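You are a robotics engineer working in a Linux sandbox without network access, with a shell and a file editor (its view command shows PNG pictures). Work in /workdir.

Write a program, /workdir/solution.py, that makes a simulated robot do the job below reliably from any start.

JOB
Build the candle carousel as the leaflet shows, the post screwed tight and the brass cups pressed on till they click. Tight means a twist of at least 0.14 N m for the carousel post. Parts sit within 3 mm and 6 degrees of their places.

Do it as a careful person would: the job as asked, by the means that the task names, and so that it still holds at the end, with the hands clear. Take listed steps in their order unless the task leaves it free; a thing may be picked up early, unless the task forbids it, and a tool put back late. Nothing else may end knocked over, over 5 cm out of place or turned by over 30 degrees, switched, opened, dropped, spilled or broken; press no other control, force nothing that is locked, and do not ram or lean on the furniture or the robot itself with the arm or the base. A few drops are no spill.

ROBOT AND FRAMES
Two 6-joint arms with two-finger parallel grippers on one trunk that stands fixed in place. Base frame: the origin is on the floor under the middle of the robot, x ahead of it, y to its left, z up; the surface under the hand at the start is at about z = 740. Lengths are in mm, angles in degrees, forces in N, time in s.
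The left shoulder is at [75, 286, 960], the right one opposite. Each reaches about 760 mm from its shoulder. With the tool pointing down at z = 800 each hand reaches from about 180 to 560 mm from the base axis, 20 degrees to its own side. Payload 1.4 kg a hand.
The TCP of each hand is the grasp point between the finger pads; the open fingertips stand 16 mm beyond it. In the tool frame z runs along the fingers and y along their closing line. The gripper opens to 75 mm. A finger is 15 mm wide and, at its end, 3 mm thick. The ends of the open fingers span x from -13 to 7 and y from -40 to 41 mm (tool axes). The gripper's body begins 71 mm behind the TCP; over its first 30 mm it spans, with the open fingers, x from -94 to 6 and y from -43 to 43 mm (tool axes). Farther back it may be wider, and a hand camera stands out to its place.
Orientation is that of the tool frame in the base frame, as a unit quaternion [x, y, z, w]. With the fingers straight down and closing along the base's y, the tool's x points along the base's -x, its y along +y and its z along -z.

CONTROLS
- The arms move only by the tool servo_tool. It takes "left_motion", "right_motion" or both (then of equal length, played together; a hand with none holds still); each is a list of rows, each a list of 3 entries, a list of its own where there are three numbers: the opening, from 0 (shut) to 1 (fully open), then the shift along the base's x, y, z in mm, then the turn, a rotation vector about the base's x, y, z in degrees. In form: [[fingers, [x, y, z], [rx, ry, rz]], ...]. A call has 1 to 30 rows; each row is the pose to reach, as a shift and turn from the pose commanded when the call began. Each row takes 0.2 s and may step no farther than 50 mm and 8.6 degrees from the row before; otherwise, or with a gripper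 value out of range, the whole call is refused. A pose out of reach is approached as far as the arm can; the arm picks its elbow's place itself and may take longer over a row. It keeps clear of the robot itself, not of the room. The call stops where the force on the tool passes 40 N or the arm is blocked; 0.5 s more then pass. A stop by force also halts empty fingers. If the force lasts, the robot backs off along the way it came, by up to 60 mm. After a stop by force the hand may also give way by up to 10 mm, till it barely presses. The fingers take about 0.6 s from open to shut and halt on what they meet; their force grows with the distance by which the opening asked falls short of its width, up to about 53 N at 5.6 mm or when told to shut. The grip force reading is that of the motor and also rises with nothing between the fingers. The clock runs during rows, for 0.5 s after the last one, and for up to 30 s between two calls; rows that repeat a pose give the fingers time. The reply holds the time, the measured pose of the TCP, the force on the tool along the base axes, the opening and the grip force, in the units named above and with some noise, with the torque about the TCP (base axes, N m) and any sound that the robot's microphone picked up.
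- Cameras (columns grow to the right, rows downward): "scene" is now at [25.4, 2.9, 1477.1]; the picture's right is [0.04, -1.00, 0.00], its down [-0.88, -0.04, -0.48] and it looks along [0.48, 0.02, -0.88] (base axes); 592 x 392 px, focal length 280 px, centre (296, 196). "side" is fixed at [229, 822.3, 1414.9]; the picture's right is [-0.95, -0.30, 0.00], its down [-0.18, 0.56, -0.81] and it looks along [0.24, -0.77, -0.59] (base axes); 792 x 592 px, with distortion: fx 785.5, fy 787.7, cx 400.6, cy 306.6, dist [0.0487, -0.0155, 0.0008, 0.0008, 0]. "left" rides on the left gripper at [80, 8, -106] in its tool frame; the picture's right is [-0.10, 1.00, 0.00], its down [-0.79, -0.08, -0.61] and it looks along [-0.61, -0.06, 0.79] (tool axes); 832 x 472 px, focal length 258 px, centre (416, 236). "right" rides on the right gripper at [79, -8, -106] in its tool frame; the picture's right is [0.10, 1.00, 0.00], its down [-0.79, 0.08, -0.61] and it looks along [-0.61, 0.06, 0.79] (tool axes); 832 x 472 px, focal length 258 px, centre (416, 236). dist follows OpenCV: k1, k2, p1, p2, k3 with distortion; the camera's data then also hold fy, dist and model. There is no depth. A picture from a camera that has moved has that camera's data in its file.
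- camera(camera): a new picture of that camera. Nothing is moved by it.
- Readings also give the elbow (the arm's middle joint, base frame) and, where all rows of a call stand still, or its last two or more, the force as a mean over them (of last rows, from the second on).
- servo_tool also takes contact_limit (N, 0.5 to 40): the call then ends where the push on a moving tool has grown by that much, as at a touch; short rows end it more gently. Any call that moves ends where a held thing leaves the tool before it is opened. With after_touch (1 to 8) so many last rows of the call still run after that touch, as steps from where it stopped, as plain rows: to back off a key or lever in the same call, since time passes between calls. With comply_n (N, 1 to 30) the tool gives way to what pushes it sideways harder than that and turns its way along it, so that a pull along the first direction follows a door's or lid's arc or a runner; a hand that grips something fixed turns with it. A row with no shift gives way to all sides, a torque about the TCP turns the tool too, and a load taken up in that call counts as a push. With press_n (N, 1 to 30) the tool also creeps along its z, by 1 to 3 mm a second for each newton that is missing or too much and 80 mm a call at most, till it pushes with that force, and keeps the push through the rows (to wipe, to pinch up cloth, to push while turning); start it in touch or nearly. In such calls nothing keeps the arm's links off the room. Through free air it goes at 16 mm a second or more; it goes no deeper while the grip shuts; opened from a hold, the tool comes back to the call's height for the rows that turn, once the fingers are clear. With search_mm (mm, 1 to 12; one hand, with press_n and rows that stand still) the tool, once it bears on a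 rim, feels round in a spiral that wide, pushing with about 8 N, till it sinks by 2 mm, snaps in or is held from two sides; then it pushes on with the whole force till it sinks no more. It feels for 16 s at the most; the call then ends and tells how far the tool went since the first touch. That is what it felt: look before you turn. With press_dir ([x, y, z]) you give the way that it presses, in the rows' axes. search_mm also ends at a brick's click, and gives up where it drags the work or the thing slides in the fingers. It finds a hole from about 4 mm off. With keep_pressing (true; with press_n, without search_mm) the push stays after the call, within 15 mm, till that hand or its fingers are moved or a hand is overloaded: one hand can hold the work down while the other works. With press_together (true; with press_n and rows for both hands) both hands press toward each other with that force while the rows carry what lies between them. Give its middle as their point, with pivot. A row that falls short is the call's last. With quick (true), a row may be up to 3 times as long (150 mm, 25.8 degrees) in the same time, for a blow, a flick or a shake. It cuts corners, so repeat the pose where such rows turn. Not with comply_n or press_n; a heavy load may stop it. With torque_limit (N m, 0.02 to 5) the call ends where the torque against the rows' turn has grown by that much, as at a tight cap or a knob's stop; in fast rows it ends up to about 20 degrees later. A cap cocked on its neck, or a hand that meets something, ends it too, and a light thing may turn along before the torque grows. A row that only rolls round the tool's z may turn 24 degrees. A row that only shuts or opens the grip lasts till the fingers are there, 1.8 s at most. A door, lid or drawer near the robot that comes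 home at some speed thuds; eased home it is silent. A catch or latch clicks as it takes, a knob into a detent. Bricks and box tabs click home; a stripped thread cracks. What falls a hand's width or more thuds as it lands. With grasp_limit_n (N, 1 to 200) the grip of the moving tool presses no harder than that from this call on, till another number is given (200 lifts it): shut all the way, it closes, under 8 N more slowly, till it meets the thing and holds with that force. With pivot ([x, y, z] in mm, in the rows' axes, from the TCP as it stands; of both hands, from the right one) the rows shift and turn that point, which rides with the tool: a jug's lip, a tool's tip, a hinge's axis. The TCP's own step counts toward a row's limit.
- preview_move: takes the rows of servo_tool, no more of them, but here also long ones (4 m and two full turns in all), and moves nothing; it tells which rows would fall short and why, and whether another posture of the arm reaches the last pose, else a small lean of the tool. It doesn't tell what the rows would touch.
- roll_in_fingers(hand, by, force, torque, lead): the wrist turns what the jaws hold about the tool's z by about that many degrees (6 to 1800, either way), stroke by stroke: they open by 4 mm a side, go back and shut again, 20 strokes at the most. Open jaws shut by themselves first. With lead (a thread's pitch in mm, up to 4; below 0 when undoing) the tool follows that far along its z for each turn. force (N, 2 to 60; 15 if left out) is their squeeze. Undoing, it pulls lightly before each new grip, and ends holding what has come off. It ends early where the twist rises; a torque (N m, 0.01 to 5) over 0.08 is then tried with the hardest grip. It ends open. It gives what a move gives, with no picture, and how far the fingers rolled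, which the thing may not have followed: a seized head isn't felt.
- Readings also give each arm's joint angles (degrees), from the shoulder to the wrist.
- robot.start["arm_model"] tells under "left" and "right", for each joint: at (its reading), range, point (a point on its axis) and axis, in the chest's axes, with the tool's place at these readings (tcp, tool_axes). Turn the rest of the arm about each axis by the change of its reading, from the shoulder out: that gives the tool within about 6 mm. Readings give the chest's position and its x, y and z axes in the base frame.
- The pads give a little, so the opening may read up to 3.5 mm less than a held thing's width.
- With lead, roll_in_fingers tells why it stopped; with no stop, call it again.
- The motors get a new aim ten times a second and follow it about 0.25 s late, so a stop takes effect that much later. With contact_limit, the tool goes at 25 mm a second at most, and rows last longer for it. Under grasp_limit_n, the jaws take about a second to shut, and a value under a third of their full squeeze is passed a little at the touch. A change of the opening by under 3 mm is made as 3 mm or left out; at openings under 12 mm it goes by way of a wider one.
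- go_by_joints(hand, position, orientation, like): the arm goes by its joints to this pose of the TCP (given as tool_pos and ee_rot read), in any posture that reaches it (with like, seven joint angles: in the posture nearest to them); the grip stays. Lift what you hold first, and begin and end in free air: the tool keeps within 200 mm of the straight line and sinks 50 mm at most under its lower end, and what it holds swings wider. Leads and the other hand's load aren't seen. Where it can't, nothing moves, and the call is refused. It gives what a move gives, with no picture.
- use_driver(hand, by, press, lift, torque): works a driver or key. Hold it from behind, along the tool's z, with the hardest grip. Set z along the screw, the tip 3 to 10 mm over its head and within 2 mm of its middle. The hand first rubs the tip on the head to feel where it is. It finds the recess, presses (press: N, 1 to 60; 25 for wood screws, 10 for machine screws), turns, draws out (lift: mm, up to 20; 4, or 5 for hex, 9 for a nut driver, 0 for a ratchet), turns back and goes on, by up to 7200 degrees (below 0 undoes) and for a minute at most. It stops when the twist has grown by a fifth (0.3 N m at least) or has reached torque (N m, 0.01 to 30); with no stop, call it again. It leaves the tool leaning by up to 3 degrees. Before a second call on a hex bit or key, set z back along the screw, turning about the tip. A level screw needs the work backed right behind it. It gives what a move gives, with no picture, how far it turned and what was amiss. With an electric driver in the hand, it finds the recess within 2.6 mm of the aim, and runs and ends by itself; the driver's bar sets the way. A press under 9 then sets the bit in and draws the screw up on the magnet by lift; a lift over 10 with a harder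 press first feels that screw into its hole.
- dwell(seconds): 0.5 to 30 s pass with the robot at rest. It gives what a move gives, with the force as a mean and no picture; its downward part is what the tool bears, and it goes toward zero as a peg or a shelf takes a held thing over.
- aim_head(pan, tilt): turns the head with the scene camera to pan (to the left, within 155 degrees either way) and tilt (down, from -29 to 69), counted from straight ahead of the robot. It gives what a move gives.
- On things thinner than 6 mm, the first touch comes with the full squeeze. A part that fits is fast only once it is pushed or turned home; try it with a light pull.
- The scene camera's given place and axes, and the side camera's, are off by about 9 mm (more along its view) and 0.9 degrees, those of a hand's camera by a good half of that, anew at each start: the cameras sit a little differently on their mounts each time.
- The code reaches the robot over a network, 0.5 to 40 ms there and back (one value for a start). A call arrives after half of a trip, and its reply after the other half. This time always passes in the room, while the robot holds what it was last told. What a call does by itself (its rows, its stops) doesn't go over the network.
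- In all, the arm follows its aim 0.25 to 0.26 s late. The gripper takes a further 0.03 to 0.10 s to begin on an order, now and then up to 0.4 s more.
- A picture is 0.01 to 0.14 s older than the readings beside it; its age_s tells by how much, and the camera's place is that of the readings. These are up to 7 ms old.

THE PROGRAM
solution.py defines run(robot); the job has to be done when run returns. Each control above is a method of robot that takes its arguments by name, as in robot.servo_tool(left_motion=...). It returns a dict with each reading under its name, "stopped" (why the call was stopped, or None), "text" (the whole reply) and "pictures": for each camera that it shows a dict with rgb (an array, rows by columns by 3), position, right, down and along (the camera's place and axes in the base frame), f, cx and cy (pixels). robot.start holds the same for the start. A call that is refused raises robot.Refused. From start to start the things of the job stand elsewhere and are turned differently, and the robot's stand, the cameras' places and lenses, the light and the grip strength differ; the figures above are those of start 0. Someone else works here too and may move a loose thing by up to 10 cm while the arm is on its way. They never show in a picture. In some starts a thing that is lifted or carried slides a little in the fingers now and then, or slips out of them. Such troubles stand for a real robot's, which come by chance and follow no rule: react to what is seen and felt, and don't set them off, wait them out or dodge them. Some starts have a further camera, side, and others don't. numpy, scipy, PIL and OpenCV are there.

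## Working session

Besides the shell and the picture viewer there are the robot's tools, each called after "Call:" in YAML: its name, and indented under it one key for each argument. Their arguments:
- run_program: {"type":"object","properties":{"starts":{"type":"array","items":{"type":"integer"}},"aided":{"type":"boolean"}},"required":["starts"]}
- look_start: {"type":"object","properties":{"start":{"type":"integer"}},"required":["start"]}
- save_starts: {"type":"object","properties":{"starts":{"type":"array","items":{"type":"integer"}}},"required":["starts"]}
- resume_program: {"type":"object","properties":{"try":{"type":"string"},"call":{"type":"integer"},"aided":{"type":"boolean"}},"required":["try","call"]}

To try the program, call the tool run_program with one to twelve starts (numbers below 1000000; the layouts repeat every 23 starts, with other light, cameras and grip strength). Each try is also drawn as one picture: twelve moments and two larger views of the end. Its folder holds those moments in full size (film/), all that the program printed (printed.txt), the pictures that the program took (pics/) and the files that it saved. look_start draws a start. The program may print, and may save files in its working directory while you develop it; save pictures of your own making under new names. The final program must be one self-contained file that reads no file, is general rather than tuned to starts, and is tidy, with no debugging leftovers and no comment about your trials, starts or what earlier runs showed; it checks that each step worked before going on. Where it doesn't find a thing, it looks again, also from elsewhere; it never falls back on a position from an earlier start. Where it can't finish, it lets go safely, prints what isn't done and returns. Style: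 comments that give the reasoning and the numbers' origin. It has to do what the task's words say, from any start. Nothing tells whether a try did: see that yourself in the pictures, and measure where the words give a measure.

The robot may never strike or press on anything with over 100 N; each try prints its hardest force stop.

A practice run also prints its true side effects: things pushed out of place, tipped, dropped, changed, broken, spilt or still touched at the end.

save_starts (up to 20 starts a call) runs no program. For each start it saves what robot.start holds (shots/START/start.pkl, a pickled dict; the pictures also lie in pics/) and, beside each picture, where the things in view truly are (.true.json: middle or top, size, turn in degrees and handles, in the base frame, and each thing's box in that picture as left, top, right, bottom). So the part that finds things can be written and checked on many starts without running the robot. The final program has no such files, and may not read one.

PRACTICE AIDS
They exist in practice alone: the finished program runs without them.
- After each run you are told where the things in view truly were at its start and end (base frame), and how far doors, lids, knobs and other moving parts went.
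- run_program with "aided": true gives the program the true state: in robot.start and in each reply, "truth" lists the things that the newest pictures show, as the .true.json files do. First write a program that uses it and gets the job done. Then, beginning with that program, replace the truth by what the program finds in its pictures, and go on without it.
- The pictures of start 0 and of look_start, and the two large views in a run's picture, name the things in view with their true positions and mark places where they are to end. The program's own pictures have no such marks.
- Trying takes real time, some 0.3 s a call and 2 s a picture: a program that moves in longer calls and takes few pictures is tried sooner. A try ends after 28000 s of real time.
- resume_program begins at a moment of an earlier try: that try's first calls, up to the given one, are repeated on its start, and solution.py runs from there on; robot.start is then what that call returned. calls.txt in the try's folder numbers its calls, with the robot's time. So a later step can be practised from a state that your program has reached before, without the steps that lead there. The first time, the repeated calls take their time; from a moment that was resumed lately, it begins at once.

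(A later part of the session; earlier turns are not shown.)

```bash
cd /workdir; cat src/e_calibrate.py src/f_parts.py src/g_world.py
```

```text
# ---------------------------------------------------------------------------------------------
# Calibration
# ---------------------------------------------------------------------------------------------

# The part of the table that the arms can reach, as a grid.
CORNER, CELL, GRID = np.array([120.0, -680.0]), 4.0, (180, 360)
RIM = Shape("brown", BASE.pieces)


def find_mount(arm, shots):
    """Where the camera truly sits on the hand, from how the open fingers show in it."""
    old = arm.given_mount
    arm.given_mount = twist(np.median(arm.mounts, axis=0), old[:3, 3]) @ old
    for shot in shots:
        shot.reading = shot.reading @ old @ inv(arm.given_mount)
    views = [Shot({"rgb": s.raw, "f": s.f, "cx": s.centre[0] + 0.5, "cy": s.centre[1] + 0.5},
                  arm.given_mount) for s in shots[:4]]
    for view in views:
        view.hidden[int(view.centre[1] + 0.21 * view.f):] = 1  # the sliders begin here
    fit = Fit(views, fingers(shots[0].width), np.eye(4), [4, 4, 5, 0.35, 0.35, 0.35],
              (14, 10, 7, 5, 4, 3, 2))
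    if fit.share < 0.4:
        raise Trouble(f"the {arm.name} camera does not show the fingers")
    arm.mount = inv(fit.pose) @ arm.given_mount


def spot_base(shots):
    """The base anywhere on the table: the one brown disc that is 200 mm wide."""
    seen = sum(s.flat(1 - s.hidden, TABLE + 15, CORNER, GRID, CELL) for s in shots)
    brown = sum(s.flat((s.colour("brown") - s.colour("table")) * (1 - s.hidden), TABLE + 15,
                       CORNER, GRID, CELL) for s in shots) / (seen + 0.01)
    radius = np.hypot(*np.mgrid[-30:31, -30:31]) * CELL
    disc = np.float32(radius < 95) - ((radius > 105) & (radius < 120))
    score = cv2.filter2D(brown, -1, disc, borderType=cv2.BORDER_CONSTANT)
    return shift([*(CORNER + CELL * np.array(np.unravel_index(score.argmax(), GRID))), TABLE])


def fit_base(shot, guess, spread, reaches):
    """The base in one picture, whichever way it is turned; None if it isn't clearly there."""
    rim = Fit([shot], RIM, guess, spread, reaches)
    if rim.share < 0.3:
        return None
    fit = Fit([shot], BASE, best_turn([shot], BASE, rim.pose, 90), [10, 10, 10, 3, 3, 5],
              (4, 3, 2, 2))
    return fit if fit.share > 0.55 and fit.count > 110 else None


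def calibrate(arms, shots):
    """Finds the joint errors that make all pictures agree on one base, lying on the table."""
    sightings = [(s, fit_base(s, spot_base([s]), [20, 20, 20, 3, 3, 0.1], (16, 11, 7, 5, 3)))
                 for s in shots]
    sightings = [(s, fit) for s, fit in sightings if fit]
    if not sightings:
        raise Trouble("the base is not in sight")
    middle = np.median([fit.pose[:2, 3] for _, fit in sightings], axis=0)
    turns = np.radians([4 * heading(fit.pose[:, 0]) for _, fit in sightings])
    base = shift([*middle, TABLE]) @ turn(np.angle(np.exp(1j * turns).sum(), deg=True) / 4 * Z)
    for _ in range(2):
        base = adjust_arms(arms, sightings, base)
        sightings = [(s, fit_base(s.arm.place(s), base, [5, 5, 5, 1, 1, 0.1], (6, 4, 3)))
                     for s in shots]
        sightings = [(s, fit) for s, fit in sightings if fit]
    for arm in arms:
        if sum(s.arm is arm and norm(fit.pose[:3, 3] - base[:3, 3]) < 6
               for s, fit in sightings) < 4:
            raise Trouble(f"too few pictures of the {arm.name} hand agree on the base")
    return base


def adjust_arms(arms, sightings, base):
    """One least-squares round over both arms' errors and the base's place and turn."""
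    groups = []
    for arm in arms:
        own = [(s, fit) for s, fit in sightings if s.arm is arm]
        if own:
            # The holes repeat every 90 degrees. Backlash adds about 0.6 mm and 0.15 degrees
            # to what a picture leaves open.
            seen = [inv(s.tool) @ fit.pose @ turn(90 * Z * round(
                heading((inv(fit.pose) @ base)[:, 0]) / 90)) for s, fit in own]
            scales = [np.linalg.cholesky(inv(inv(fit.information + 1e-3 * np.eye(6))
                                             + np.diag([0.6**2] * 3 + [0.15**2] * 3))).T
                      for _, fit in own]
            groups.append((arm, np.array([s.reading for s, _ in own]), np.array(seen),
                           np.array(scales)))

    def moved(x):
        return twist([x[0], x[1], 0, 0, 0, x[2]], base[:3, 3]) @ base

    def misses(x):
        target, result = moved(x), []
        for (arm, readings, seen, scales), scaled in zip(groups, np.split(x[3:], len(groups))):
            arm.errors = Arm.TYPICAL + scaled * Arm.DOUBT
            found = arm.true(readings) @ seen
            miss = np.c_[(found - target)[:, :3] @ [*BASE.middle, 1], rotvec(found @ inv(target))]
            # In the middle of the workspace the fingertips are within a few mm of their reading.
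            middle = tool_pose([400, 150 * arm.side, 800])
            result += [np.einsum("nij,nj->ni", scales, miss).ravel(), scaled,
                       gap(arm.true(middle), middle)[:3] / 3]
        return np.concatenate(result)

    x = np.zeros(3 + len(Arm.DOUBT) * len(groups))
    for loss in ("soft_l1", "cauchy"):
        x = least_squares(misses, x, loss=loss, f_scale=2.5, max_nfev=20).x
    misses(x)
    return moved(x)


# ---------------------------------------------------------------------------------------------
# The kinds of parts, and finding them
# ---------------------------------------------------------------------------------------------

def leaning(angle):
    """Which way is up, in a round part's frame, when its axis leans by this much."""
    return apply(turn(angle * Y), Z)


class Kind:
    """`rests` are the ways a part can lie: which way is up in its frame, and the heights of
    its lowest point above the table (on a rack or on the base it is not 0). They are the faces
    of the part's hull that have its centre of mass above them."""

    def __init__(self, name, shape, count, rests):
        self.name, self.shape, self.count, self.rests = name, shape, count, rests
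        self.round = shape is not VANE

    def resting(self, up, yaw=0.0, place=(0, 0), height=0.0):
        """The pose in which the part rests with its middle over a place."""
        up = unit(np.array(up, float))
        pose = turn(yaw * Z) @ turn(swing(up, Z) if up[2] > -0.999 else 180 * X)
        return shift([*(place - apply(pose, self.shape.middle)[:2]),
                      TABLE + height - apply(pose, self.shape.corners)[:, 2].min()]) @ pose


ON_SIDE, BLADE_FLAT = (0.106, -0.982, 0.159), (-0.16, -0.54, 0.83)  # the usual rests of a vane
KINDS = {kind.name: kind for kind in (
    Kind("post", POST, 1, [(Z, [0]), (leaning(92), [0, 20])]),
    Kind("tree", TREE, 4, [(Z, [0, 20]), (leaning(101), [0, 20])]),
    Kind("cup", CUP, 4, [(Z, [0, 20]), (leaning(90), [0, 20]), (-Z, [0, 20])]),
    Kind("candle", CANDLE, 4, [(Z, [0, 6]), (leaning(90), [0, 20])]),
    Kind("hub", HUB, 1, [(Z, [0, 20]), (leaning(90), [0]), (-Z, [0, 20])]),
    Kind("vane", VANE, 6, [(ON_SIDE, [0, 20]), (BLADE_FLAT, [0, 10, 20]), ((-0.05, 0, 1), [11]),
                           ((0.132, 0.991, 0), [0]), ((-0.1, 0.5, -0.86), [0, 20])]))}
LEVELS = np.arange(0, 133, CELL)  # heights above the table; the post's wood ends at 124


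class Survey:
    """Several pictures merged into a grid of small cubes over the table.

    For each colour a cube holds the pictures' vote, from 1 (all show that colour there) to -1
    (all show bare table behind it). Any other colour may be something in the way, so it counts
    only a third against.
    """

    def __init__(self, shots):
        self.shots = shots
        names = ["table", "brown", "beech", "green", "brass", "red", "birch"]
        sums = np.zeros((len(LEVELS), *GRID, len(names) + 1), np.float32)
        cells = CORNER + CELL * np.moveaxis(np.indices(GRID), 0, -1)
        for shot in shots:
            seen = 1 - shot.hidden
            layers = np.dstack([shot.colour(name) * seen for name in names] + [seen])
            nearness = np.float32(200**2 / (200**2 + norm(cells - shot.eye[:2, 3]) ** 2))
            for k, level in enumerate(LEVELS):
                flat = np.dstack([shot.flat(layers[..., c:c + 4].copy(), TABLE + level, CORNER,
                                            GRID, CELL) for c in (0, 4)])
                sums[k] += flat * nearness[..., None]
        self.shares = dict(zip(names, np.moveaxis(sums[..., :-1] / (sums[..., -1:] + 0.05), -1, 0)))

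    def votes(self, colour):
        own, table = self.shares[colour], self.shares["table"]
        return own - table - (1 - own - table) / 3

    def presence(self, shape, pose):
        """The mean vote for a shape's colour inside it."""
        cubes = (apply(pose, shape.core) - [*CORNER, TABLE])[:, [2, 0, 1]] / CELL
        return ndimage.map_coordinates(self.votes(shape.colour), cubes.T, order=1).mean()

    def guesses(self, kind):
        """Resting poses in which a kind's shape covers its colour and little else, best first."""
        votes = self.votes(kind.shape.colour)
        seeds = np.argwhere(votes[:12].max(0) > 0.25)
        votes = np.pad(votes, ((0, 30), (30, 30), (30, 30)), constant_values=-1)
        strides = np.array([votes.shape[2], 1, votes[0].size])
        anchors = (seeds + 30) @ strides[:2]
        guesses = []
        for rest, (up, heights) in enumerate(kind.rests):
            yaws = [0] if kind.round and abs(up[2]) > 0.99 else range(0, 360, 8)
            poses = [kind.resting(up, yaw, height=h) for h in heights for yaw in yaws]
            scores = np.zeros((len(poses), len(seeds)))
            for score, pose in zip(scores, poses):
                for points, sign in ((kind.shape.core, 1), (kind.shape.halo, -1)):
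                    cubes = np.rint((apply(pose, points) - TABLE * Z) / CELL).astype(int)
                    cubes = cubes[cubes[:, 2] >= 0]
                    score += sign * votes.ravel()[anchors[:, None] + cubes @ strides].mean(1)
            best, left = scores.argmax(0), scores.max(0)
            for _ in range(kind.count + 4):
                if not len(left) or left.max() < 0.45:
                    break
                k = left.argmax()
                guesses.append((left[k], shift([*(CORNER + CELL * seeds[k]), 0]) @ poses[best[k]]))
                left[norm(seeds - seeds[k]) * CELL < 20] = 0
        return sorted(guesses, key=lambda guess: -guess[0])

    def confirm(self, kind, pose):
        """Fits a guess to the pictures that show it best; returns the pose and how well it fits."""
        core = apply(pose, kind.shape.core)
        showing = [(s.sees(s.project(core)).mean() - norm(s.eye[:3, 3] - core[0]) / 1000, k)
                   for k, s in enumerate(self.shots) if s.sees(s.project(core)).mean() > 0.7]
        shots = [self.shots[k] for _, k in sorted(showing, reverse=True)[:4]]
        if not shots:
            return pose, 0.0
        lean = 0.3 if kind.round and abs(pose[2, 2]) > 0.99 else 6
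        pose = Fit(shots, kind.shape, pose, [4, 4, 0.3, lean, lean, 6], (5, 3, 2)).pose
        shares = sorted(Fit([s], kind.shape, pose, [1.5, 1.5, 1.5, 1, 1, 1], (3, 2)).share
                        for s in shots)
        return pose, np.mean(shares[-3:])

    def find(self, kind, taken):
        """The poses of the parts of one kind, the surest first, leaving out those in `taken`."""
        checked = []
        for score, pose in self.guesses(kind):
            rivals = [c[0] for c in checked if overlap(kind, pose, c[1])]
            if any(overlap(kind, pose, other) for other in taken) or max(rivals + [0]) > 1.9 + score:
                continue
            pose, share = self.confirm(kind, pose)
            if score > 0.55 and share > 0.45:
                # A hub or cup looks much the same upside down, but is rarely so.
                checked.append((score + 2 * share + 0.3 * (kind.round and tilt(pose) < 10), pose))
        found = []
        for _, pose in sorted(checked, key=lambda c: -c[0]):
            if not any(overlap(kind, pose, other) for other in found):
                found.append(pose)
        return found[:kind.count - len(taken)]


def overlap(kind, pose, other):
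    return (kind.shape.distance(apply(inv(other) @ pose, kind.shape.core)) < 4).mean() > 0.25


# ---------------------------------------------------------------------------------------------
# What stands on the table, and how much room it leaves
# ---------------------------------------------------------------------------------------------

def map_clutter(shots, known):
    """Points on everything that is neither table nor part, and the cells of bare table.

    A cube is empty if pictures show bare table behind it, and nothing floats. Pixels that show
    known parts say nothing either way.
    """
    sums = np.zeros((len(LEVELS), *GRID, 3), np.float32)
    for shot in shots:
        seen = (1 - shot.hidden) * (sum(shot.mask(shape, pose, 4) for shape, pose in known) == 0)
        wood = np.maximum(shot.colour("brown"), shot.colour("beech"))
        layers = np.dstack([seen, shot.colour("table") * seen, wood * seen]).astype(np.float32)
        for k, level in enumerate(LEVELS):
            sums[k] += shot.flat(layers, TABLE + level, CORNER, GRID, CELL)
    seen, table, wood = np.moveaxis(sums, -1, 0)
    solid = table < 0.3 + 0.1 * seen
    top = np.zeros(GRID, np.uint8)
    bare = ndimage.binary_opening(~solid[0], np.ones((5, 5)))
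    cv2.fillConvexPoly(top, cv2.convexHull(np.argwhere(bare)[:, ::-1].astype(np.int32)), 1)
    top = ndimage.binary_erosion(top, iterations=3, border_value=1)
    solid[0] = ndimage.binary_opening(solid[0] & top & (seen[0] > 0.9), np.ones((2, 2)))
    for shape, pose in known:
        cells = np.argwhere(solid[0])
        near = shape.distance(apply(inv(pose), np.c_[CORNER + CELL * cells,
                                                     np.full(len(cells), TABLE + 3)])) < 3
        solid[0][tuple(cells[near].T)] = False
    heights = np.cumprod(solid, axis=0).sum(0) * CELL + CELL * solid[0]
    blobs, count = ndimage.label(solid[0])
    for blob in (blobs == k + 1 for k in range(count)):
        if blob.sum() < 40:
            heights[blob] = 92  # a small foot may bear a wire that is too thin to carve
        elif blob.sum() < 1000 and wood[0][blob].sum() > 0.5 * seen[0][blob].sum():
            heights[blob] = np.minimum(heights[blob], 21)  # the racks are 20 mm high
        elif blob.sum() > 1000:
            # A leaflet hides the table behind it. It leans back by 25 to 30 degrees.
            slope = 2.2 * CELL * np.cumsum(blob, axis=0)
            heights[blob] = np.where(heights > LEVELS[-1] + CELL, np.minimum(slope, 230),
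                                     np.minimum(heights, slope + 20))[blob]
    columns = heights[..., None] > np.arange(0, 240, CELL)
    shell = np.argwhere(columns & ~ndimage.binary_erosion(columns, border_value=1))
    return shell * CELL + [*CORNER, TABLE], top & ~solid[0]


def ball_grid(xs, ys, zs, radius):
    return np.c_[box(xs, ys, zs), np.full(len(xs) * len(ys) * len(zs), float(radius))]


def finger_balls(width):
    """Balls (x, y, z, radius) that fill the fingers, in the tool frame."""
    rows = [(14.4, 5, -2.6, 3, 1.6), (10, 4, -7, 3, 2.2), (4, 3.5, -12, 3, 2.8),
            (-3, 3, -16, 3, 3.4), (-12, 2.5, -21, 4, 4.4), (-24, 0, -24, 3, 7), (-40, -3, -33, 3, 10)]
    return np.vstack([ball_grid(np.linspace(near, far, count), [s * (width / 2 + r)], [z], r)
                      for z, near, far, count, r in rows for s in (-1, 1)])


def hand_balls(width):
    """The same for the rest of the hand: sliders, body, motor, wrist and camera."""
    slider = width / 2 + 17
    return np.vstack([
        ball_grid([-58, -40, -22, -3], [-slider, -slider / 3, slider / 3, slider], [-64], 11),
        ball_grid(np.linspace(-81, -7, 5), np.linspace(-36, 36, 5), [-86], 16),
        [[-44, 0, -118, 34], [*WRIST, 48], [88, 0, -114, 24], [55, 0, -135, 20], [20, 0, -135, 20]]])


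FOREARM = np.r_[ball_grid([-180, -120, -60], [0], [-30], 50), ball_grid([0, 40], [0], [0], 50)]


class Part:
    """A thing on the table. Once it is built in, it has a `seat`, and `home` is its pose on
    what bears it. `held` is its pose in the tool frame while it is carried."""

    def __init__(self, kind, pose):
        self.kind, self.shape, self.pose = kind, kind.shape, pose
        self.seat = self.home = self.held = self.choice = None
        self.failures = np.zeros(2 * len(GRASPS[kind.name]))  # by arm and grasp

    @property
    def showing(self):
        """Its shape without what is hidden in its seat, or in the candles' rack."""
        if self.seat:
            return self.shape.sunk(self.seat.hides)
        in_rack = self.shape is CANDLE and tilt(self.pose) < 10 and self.pose[2, 3] > TABLE + 2.5
        return self.shape.sunk(14) if in_rack else self.shape


class Room:
    """Tells how far an arm keeps from everything, as things stand now."""

    AMPLE = 25.0  # more clearance than this isn't worth telling apart

    def __init__(self, clutter, base, parts):
        self.base = base[:3, 3]
        self.tree = cKDTree(np.vstack([clutter, [self.base]]
                                      + [apply(part.pose, part.shape.skin) for part in parts]))

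    def from_things(self, points, reach):
        """Distances from everything but the table itself."""
        slab = np.abs(points - [0, 0, PLATFORM[1] - 30]) - [PLATFORM[0], 430, 30]
        base = np.stack([norm(points[..., :2] - self.base[:2]) - 100,
                         points[..., 2] - TABLE - 20], axis=-1)
        return np.minimum.reduce([self.tree.query(points, distance_upper_bound=reach)[0],
                                  norm(np.maximum(slab, 0)), norm(np.maximum(base, 0))])

    def around(self, poses, balls, rise=0.0):
        """For each pose, the clearance of balls that ride on it, after lifting them by `rise`."""
        points = np.c_[balls[:, :3], np.ones(len(balls))] @ poses[..., :3, :].swapaxes(-1, -2)
        points[..., 2] += rise
        room = np.minimum(self.from_things(points, balls[:, 3].max() + self.AMPLE),
                          points[..., 2] - TABLE) - balls[:, 3]
        return np.minimum(room.min(-1), self.AMPLE)

    def clearance(self, arm, postures, width, load=None, fingers_rise=0.0):
        """For each posture. `load` is points on a held part, in the tool frame."""
        links = arm.links(postures)
        tools = links[..., 6, :, :]
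        rooms = [self.around(tools, finger_balls(width), fingers_rise),
                 self.around(tools, hand_balls(width)),
                 self.around(links[..., 3, :, :], FOREARM)]
        if load is not None:
            rooms.append(self.around(tools, np.c_[load, np.full(len(load), 2.0)]))
        return np.min(rooms, axis=0)
```

```bash
cd /workdir; cat src/h_plan.py src/i_bench.py
```

```text
# ---------------------------------------------------------------------------------------------
# Planning: which hand takes which part how, and where it is set down on the way if need be
# ---------------------------------------------------------------------------------------------

PAD = np.array([0.5, 0, 11.5])  # the middle of the pads' ends, 4.5 mm short of the tips
SPINS = np.array([turn(a * Z) for a in range(0, 360, 12)])


class Grasp:
    """`pose` is the tool in the part's frame, `width` what lies between the pads."""

    def __init__(self, at, orientation, pitch, width, gap_, cost):
        self.pose = shift(at) @ orientation @ tool_pose(np.zeros(3), 0, pitch) @ shift(-PAD)
        self.width, self.opening, self.cost = width, width + 2 * gap_, cost


def round_grasps(height, width, steepest=45):
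    """Across the axis. Pitches beyond `steepest` only serve to turn a fallen part over."""
    pitches = [-45, -30, -15, 0, 10, 20, 30, 38, 45, 55, 75, 90, 105, 125, 135, 150, 170, 195, 225]
    return [Grasp(height * Z, np.eye(4), pitch, width, 7,
                  min(abs(pitch - 15) / 40, 1) + (abs(pitch) > steepest)) for pitch in pitches]


def vane_grasps():
    """The bar by its sides from above, as it has to be put in, or by its top and bottom.

    With the camera on the tenon's side, the tenon and its slot are in view.
    """
    grasps = []
    for yaw, pitch in itertools.product((0, 180), (-20, 0, 15, 28, 38)):
        cost = abs(pitch - 10) / 50
        grasps.append(Grasp([11 if yaw == 0 else 16, 0, 8.5], turn(yaw * Z), pitch, 10, 5,
                            cost + yaw / 150))
        for side in (-1, 1):
            grasps.append(Grasp([21 if yaw else 19, 2 * side, 6],
                                turn(-90 * side * X) @ turn(yaw * Z), pitch, 12, 5, cost))
    return grasps


# Trees are held by their widest tier, the post by its neck.
GRASPS = {"post": round_grasps(90, 19.5), "tree": round_grasps(16, 28.5), "cup": round_grasps(10, 24),
          "candle": round_grasps(45, 14, 60), "hub": round_grasps(18, 56), "vane": vane_grasps()}


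def way_out(tools):
    """The steepest way up on which open fingers stay beside what they have let go."""
    closing = tools[..., :3, 1]
    return unit(Z - closing * closing[..., 2:])


def lifted(tools, distance):
    tools = tools.copy()
    tools[..., :3, 3] += distance * way_out(tools)
    return tools


def stances(arm, kind, grasps, poses, room):
    """For each pose of a part and each grasp: the cost of the best stance, and its tool pose."""
    spins = SPINS if kind.round else SPINS[:1]
    costs, best = [], []
    for grasp in grasps:
        tools = (np.array(poses)[:, None] @ spins @ grasp.pose).reshape(-1, 4, 4)
        cost = np.full(len(tools), np.inf)
        k = np.flatnonzero((tools[:, 2, 2] < -0.4) & (np.abs(tools[:, 2, 1]) < (
            0.12 if kind.round else 0.85)))
        if len(k):
            postures, slack = arm.solve(tools[k])
            above, slack_above = arm.solve(lifted(tools[k], 35))
            slack = np.minimum(slack, slack_above + 2)
            k, postures, above, slack = (v[slack > 3] for v in (k, postures, above, slack))
        if len(k):
            # Fingertips have to come close to what is under them, but to nothing beside them.
            free = room.clearance(arm, np.array([postures, above]), grasp.opening,
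                                  fingers_rise=11).min(0)
            fits = (free > 3) & (room.around(tools[k], finger_balls(grasp.opening)) > 0.8)
            cost[k] = np.where(fits, 4 * ramp(free, 16, 3) ** 2 + 1.5 * ramp(slack, 14, 3) ** 2
                               + np.abs(postures[:, 5]) / 400, np.inf)
        cost = cost.reshape(len(poses), -1)
        costs.append(cost.min(1) + grasp.cost / 2)
        best.append(tools.reshape(len(poses), -1, 4, 4)[np.arange(len(poses)), cost.argmin(1)])
    return np.stack(costs, axis=1), np.stack(best, axis=1)


def resting_places(kind, part, room, bare):
    """Poses on free spots of the table in which the part can be set down, with their risks."""
    spots = box(range(220, 600, 20), range(-400, 401, 20), [TABLE + 20])
    cells = tuple(np.int32((spots[:, :2] - CORNER) / CELL).T)
    free = np.minimum(room.from_things(spots, 99), CELL * ndimage.distance_transform_edt(bare)[cells])
    # Roomy spots that both arms reach are best; they are taken well apart.
    merit = np.minimum(free, 80) - norm(spots[:, :2] - [340, 0]) / 10
    places = [apply(part.pose, kind.shape.middle)[:2]]
    while len(places) < 14 and merit.max() > -99:
        places.append(spots[merit.argmax(), :2])
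        merit[(norm(spots[:, :2] - places[-1]) < 55) | (free < 28)] = -np.inf
    if kind.round:
        rests = [(Z, 0, [0])]
        if tilt(part.pose) > 20:
            rests.append((kind.rests[1][0], 1, range(0, 360, 30)))
    else:
        rests = [(up, 0, range(0, 360, 24)) for up in (BLADE_FLAT, ON_SIDE)]
    poses = np.array([kind.resting(up, yaw, place) for up, _, yaws in rests for yaw in yaws
                      for place in places])
    risks = np.array([risk for _, risk, yaws in rests for _ in yaws for _ in places], float)
    points = np.c_[kind.shape.core, np.ones(len(kind.shape.core))] @ poses[:, :3].swapaxes(1, 2)
    free = np.minimum(room.from_things(points, 30), norm(points[..., :2] - room.base[:2]) - 100)
    free = free.min(1) - 3
    cells = np.clip(np.int32((points[..., :2] - CORNER) / CELL), 0, np.subtract(GRID, 1))
    good = (free > 8) & bare[cells[..., 0], cells[..., 1]].all(1)
    return list(poses[good]), (risks + ramp(free, 20, 8))[good]


class Leg:
    """One carry: an arm takes the part with `grasp` at tool pose `take` and lets go at `put`."""

    EFFORT = 2.0  # a further carry is worth this much in stance costs

    def __init__(self, arms, part, seats, room, places=(), risks=()):
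        """The first carry of the cheapest chain from the part's pose to any of the seats."""
        grasps = GRASPS[part.kind.name]
        poses = [part.pose, *(seat.pose for seat in seats), *places]
        costs, tools = (np.concatenate(both, axis=1) for both in zip(*(
            stances(arm, part.kind, grasps, poses, room) for arm in arms)))
        costs[:1 + len(seats)] += part.failures
        to_go = np.r_[np.inf, np.zeros(len(seats)), np.full(len(places), np.inf)]
        for _ in range(4):
            onward = costs + (costs + to_go[:, None]).min(0) + self.EFFORT
            to_go[1 + len(seats):] = onward[1 + len(seats):].min(1) + risks
        self.part = part
        self.choice = part.choice if any(arm.load is part for arm in arms) else onward[0].argmin()
        self.arm, self.grasp = arms[self.choice // len(grasps)], grasps[self.choice % len(grasps)]
        costs, tools = costs[:, self.choice], tools[:, self.choice]
        if self.arm.load is part:
            # It goes on as it lies in the fingers; any place is better than none.
            actual = copy.copy(self.grasp)
            actual.pose = inv(part.held)
            costs, tools = (v[:, 0] for v in stances(self.arm, part.kind, [actual], poses, room))
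            costs[0], costs[1:1 + len(seats)] = 0, costs[1:1 + len(seats)] + part.failures[self.choice]
            to_go[1:] = np.minimum(to_go[1:], 50)
        goal = (costs + to_go).argmin()
        self.cost = costs[0] + costs[goal] + to_go[goal] + self.EFFORT
        self.take, self.put = tools[0], tools[goal]
        self.goal, self.seat = poses[goal], seats[goal - 1] if 0 < goal <= len(seats) else None


def raised(arm, posture, height):
    """Postures that take the TCP up to a height: straight up as far as the arm reaches, then
    on by turning the shoulder."""
    pose = arm.tool(posture)
    steps = [shift(dz * Z) @ pose for dz in np.arange(0, max(height - pose[2, 3], 0) + 10, 10)]
    postures, slack = arm.solve(np.array(steps))
    postures = np.vstack([posture, postures[1:][np.minimum.accumulate(slack[1:]) > 1]])
    while arm.tool(postures[-1])[2, 3] < height - 5 and postures[-1, 1] > -40:
        postures = np.vstack([postures, np.clip(postures[-1] + [0, -2, 0, 2, 0, 0], -999, HIGHEST - 1)])
    return postures


def route(arm, goal, room, load=None, over=95):
    """A way through the joints to a posture: up, across and down, no higher than it has to be.

    Far moves keep `over` mm above the table: 95 clears any loose part, wherever it has been put.
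    """
    start = arm.posture
    hang = 16 if load is None else max(16, arm.pose[2, 3] - apply(arm.pose, load)[:, 2].min())
    far = norm(gap(arm.tool(goal), arm.pose)[:3]) > 40 or np.abs(goal - start).max() > 15
    lowest = TABLE + over + hang if far else 0
    heights = [lowest, *range(int(max(lowest, 850)) + 25, 1100, 25)]
    detours = [np.zeros(6)] + [np.array([swerve, -20 * pull, 25 * pull, -5 * pull, 0, 0])
                               for pull in (1, 0, 2) for swerve in (0, -20, 20) if pull or swerve]
    ends = room.clearance(arm, np.array([start, goal]), arm.opening, load).min()
    best = (-np.inf, None)
    for detour, height in itertools.product(detours, heights):
        up, down = raised(arm, start, height), raised(arm, goal, height)[::-1]
        via = np.clip((up[-1] + down[0]) / 2 + detour, LOWEST + 1, HIGHEST - 1)
        across = densify(np.array([up[-1], via, down[0]]), 1.0)
        path = densify(np.vstack([up, across, down]), 1.0)
        if arm.tool(across)[:, 2, 3].min() < lowest - 15:
            continue
        free = room.clearance(arm, path, arm.opening, load).min()
        if free > min(ends - 2.5, 15) and room.clearance(
                arm, across, arm.opening, load).min() > (15 if far else ends - 2.5):
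            return path
        best = max(best, (free, path), key=lambda option: option[0])
    if best[0] < min(ends - 3, 5):
        raise Trouble(f"no clear way for the {arm.name} arm")
    return best[1]


# ---------------------------------------------------------------------------------------------
# Looking over the table and moving about it
# ---------------------------------------------------------------------------------------------

# TCP, yaw and pitch from which the left camera sees its half of the table and the middle, each
# place from several sides. The right arm mirrors them.
TABLE_VIEWS = [((260, 380, 965), 0, -8), ((260, 170, 965), 0, -8), ((290, 20, 945), -70, 0),
               ((470, 100, 940), -25, 10), ((500, 330, 940), 0, 10), ((430, 400, 940), -80, 0),
               ((380, 100, 940), 55, 0)]
PARKED = ((230, 430, 980), 25, 5)


def view_posture(arm, view):
    position, yaw, pitch = view
    return inverse(arm.side, tool_pose(np.multiply(position, [1, arm.side, 1]),
                                       yaw * arm.side, pitch))[0]


def views_of(arm, point, count, height=935):
    """Postures, as unlike each other as can be, in which the camera sees a point well."""
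    poses = []
    for yaw, pitch, roll, across, up in itertools.product(
            range(-120, 121, 20), (0, 15, 30), (-25, 0, 25), (-0.6, 0, 0.6), (0.25, 0.5)):
        pose = tool_pose([0, 0, height], yaw, pitch, roll)
        eye = pose @ arm.mount
        ray = unit(eye[:3, :3] @ [across, -up, 1])
        pose[:2, 3] = point[:2] - (eye[:3, 3] + ray * (TABLE + 20 - eye[2, 3]) / ray[2])[:2]
        if ray[2] < -0.6 and 270 < pose[0, 3] < 560 and pose[1, 3] * arm.side > -150:
            poses.append(pose)
    postures, slack = inverse(arm.side, np.reshape(poses, (-1, 4, 4)))
    postures, weight = postures[slack > 8], np.array([1, 1, 1, 1, 1, 0.4])
    if len(postures) <= count:
        return list(postures)
    chosen = [np.abs((postures - postures.mean(0)) * weight).sum(1).argmax()]
    while len(chosen) < count:
        chosen.append(norm((postures[:, None] - postures[chosen]) * weight).min(1).argmax())
    return sorted(postures[chosen], key=lambda posture: -posture[5])


def cover(shot, shape, poses):
    """For each pose, how well a shape covers its colour in a picture, from -1 to 1."""
    def share(points):
        uv = shot.project(np.c_[points, np.ones(len(points))] @ poses[:, :3].swapaxes(1, 2))
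        seen = sample(shot.hidden, uv) < 0.5
        return (sample(shot.colour(shape.colour), uv) * seen).sum(1) / (seen.sum(1) + 1)

    return share(shape.core) - share(shape.halo)


def best_overlap(shot, shape, poses):
    return poses[cover(shot, shape, poses).argmax()]


def hang(arm, part):
    """How far the fingers, or the part in them, reach below the TCP."""
    lowest = apply(arm.pose @ part.held, part.shape.corners)[:, 2].min() if part else np.inf
    return max(16, arm.pose[2, 3] - lowest)


ROTOR = ("hub", "vane")


class Bench:
    """The two arms, and what is known of the table."""

    def __init__(self, robot):
        self.arms = [Arm(robot, name) for name in ("left", "right")]
        self.base = shift([0, 0, TABLE])
        self.clutter, self.bare = np.zeros((0, 3)), None
        self.parts = []
        self.busy = list(self.arms)  # those that are not parked

    def built(self, name=None):
        return [p for p in self.parts if p.seat and name in (None, p.kind.name)]

    def loose(self, name):
        return [p for p in self.parts if not p.seat and p.kind.name == name]

    def room(self, without=None):
        return Room(self.clutter, self.base, [
            p for p in self.parts if p is not without and all(p is not a.load for a in self.arms)])

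    def on(self, bearer):
        return bearer.pose if bearer else self.base

    def set_base(self, pose):
        self.base = pose
        for part in sorted(self.built(), key=lambda part: list(KINDS).index(part.kind.name)):
            part.pose = self.on(part.seat.bearer) @ part.home

    def park(self, arm):
        if arm in self.busy:
            self.go(arm, view_posture(arm, PARKED), over=170)
            self.busy.remove(arm)

    def go(self, arm, posture, over=95):
        load = arm.load and apply(arm.load.held, arm.load.shape.skin[:150])
        stopped = arm.follow(route(arm, posture, self.room(), load, over))
        if stopped:
            raise Trouble(f"the {arm.name} arm was stopped on its way: {stopped}")

    def travel(self, arm, posture, over=95):
        """Only one arm at a time is over the table, so they never meet."""
        for other in self.arms:
            if other is not arm:
                self.park(other)
        if arm not in self.busy:
            self.busy.append(arm)
        self.go(arm, posture, over)

    def pictures(self, arm, postures):
        shots = []
        for posture in postures:
            lowest = TABLE + (229 if self.built("hub") else 170) + hang(arm, arm.load)
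            self.travel(arm, raised(arm, posture, lowest)[-1], over=170)
            shots.append(arm.look())
            if arm.load:
                shots[-1].hidden[shots[-1].mask(arm.load.shape, arm.pose @ arm.load.held, 12) > 0] = 1
        return shots

    def first_look(self):
        """Calibrates both arms and surveys the table."""
        shots = []
        for arm in self.arms:
            own = self.pictures(arm, [view_posture(arm, view) for view in TABLE_VIEWS])
            find_mount(arm, own)
            shots += [arm.place(shot) for shot in own]
            shots += self.pictures(arm, views_of(arm, spot_base(shots)[:3, 3], 5))
        self.base = calibrate(self.arms, shots)
        self.take_stock(shots)

    def look_again(self, round_):
        """Surveys the table anew, each round from slightly different places."""
        shots = []
        for arm in sorted(self.arms, key=lambda arm: arm not in self.busy):
            aside = [*polar(25 * (round_ > 0), 137 * round_), 0]
            shots += self.pictures(arm, [view_posture(arm, (np.add(position, aside), yaw, pitch))
                                         for position, yaw, pitch in TABLE_VIEWS])
        self.find_base(shots)
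        self.take_stock(shots)

    def group(self, bearer=None):
        """The base, or a part on it, with all that it bears; the rotor turns by itself."""
        others = [(part.showing, inv(self.on(bearer)) @ part.pose) for part in self.built()
                  if (part.seat.bearer is bearer if bearer else part.kind.name not in ROTOR)]
        if bearer:
            return Group(bearer.shape, others)
        taken = [cup.seat.number for cup in self.built("cup")]
        return Group(BASE, others + [(PIN, shift([*pin, 20])) for k, pin in enumerate(PINS)
                                     if k not in taken])

    def find_base(self, shots):
        """Finds the base with all that is built on it, wherever it has been put."""
        spot = spot_base(shots)
        middle = spot[:3, 3] + 20 * Z
        shots = sorted((s for s in shots if s.sees(s.project([middle]))[0]),
                       key=lambda s: norm(s.eye[:3, 3] - middle))[:5]
        group = self.group()
        spot = Fit(shots, RIM, spot, [20, 20, 0.5, 0.1, 0.1, 0.1], (16, 11, 7, 5, 3)).pose
        turns = np.arange(-180, 180, 2)
        poses = np.array([spot @ turn((heading(self.base[:, 0]) + a) * Z) for a in turns])
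        # Of turns that look alike, the least is taken.
        merit = sum(cover(shot, shape, poses @ at) for shot in shots for shape, at in group.others)
        fit = Fit(shots, group, poses[(merit - np.abs(turns) / 180 * len(shots) / 2).argmax()],
                  [5, 5, 0.5, 0.1, 0.1, 4])
        if fit.share < 0.35:
            raise Trouble("the base is not in sight")
        self.set_base(fit.pose)
        for hub in self.built("hub"):
            group = self.group(hub)
            poses = np.array([hub.pose @ turn(a * Z) for a in turns])
            merit = sum(cover(shot, shape, poses @ at) for shot in shots for shape, at in group.others)
            start = poses[(merit - np.abs(turns) / 180 * len(shots) / 2).argmax()]
            start = start if group.others else best_turn(shots, HUB, start, 60)
            pose = Fit(shots, group, start, [1, 1, 1, 1, 1, 4]).pose
            hub.home = inv(hub.seat.bearer.pose) @ pose
            self.set_base(self.base)

    def take_stock(self, shots):
        """Finds all loose parts and everything that is in the way."""
        survey = Survey(shots)
        for part in self.built():
            bearer = part.seat.bearer
            if bearer and not bearer.seat or survey.presence(part.shape, part.pose) < -0.05:
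                print(f"a {part.kind.name} has left its seat")
                part.seat = None
        old, self.parts = self.parts, self.built() + [arm.load for arm in self.arms if arm.load]
        for name, kind in KINDS.items():
            missing = kind.count - sum(part.kind is kind for part in self.parts)
            for pose in survey.find(kind, [p.pose for p in self.built(name)])[:missing] if missing else []:
                self.parts.append(Part(kind, pose))
                for other in old:
                    if other.kind is kind and overlap(kind, pose, other.pose):
                        self.parts[-1].failures = other.failures
        self.clutter, self.bare = map_clutter(shots, [(BASE, self.base)] + [
            (p.shape, p.pose) for p in self.parts if not any(p is arm.load for arm in self.arms)])
```

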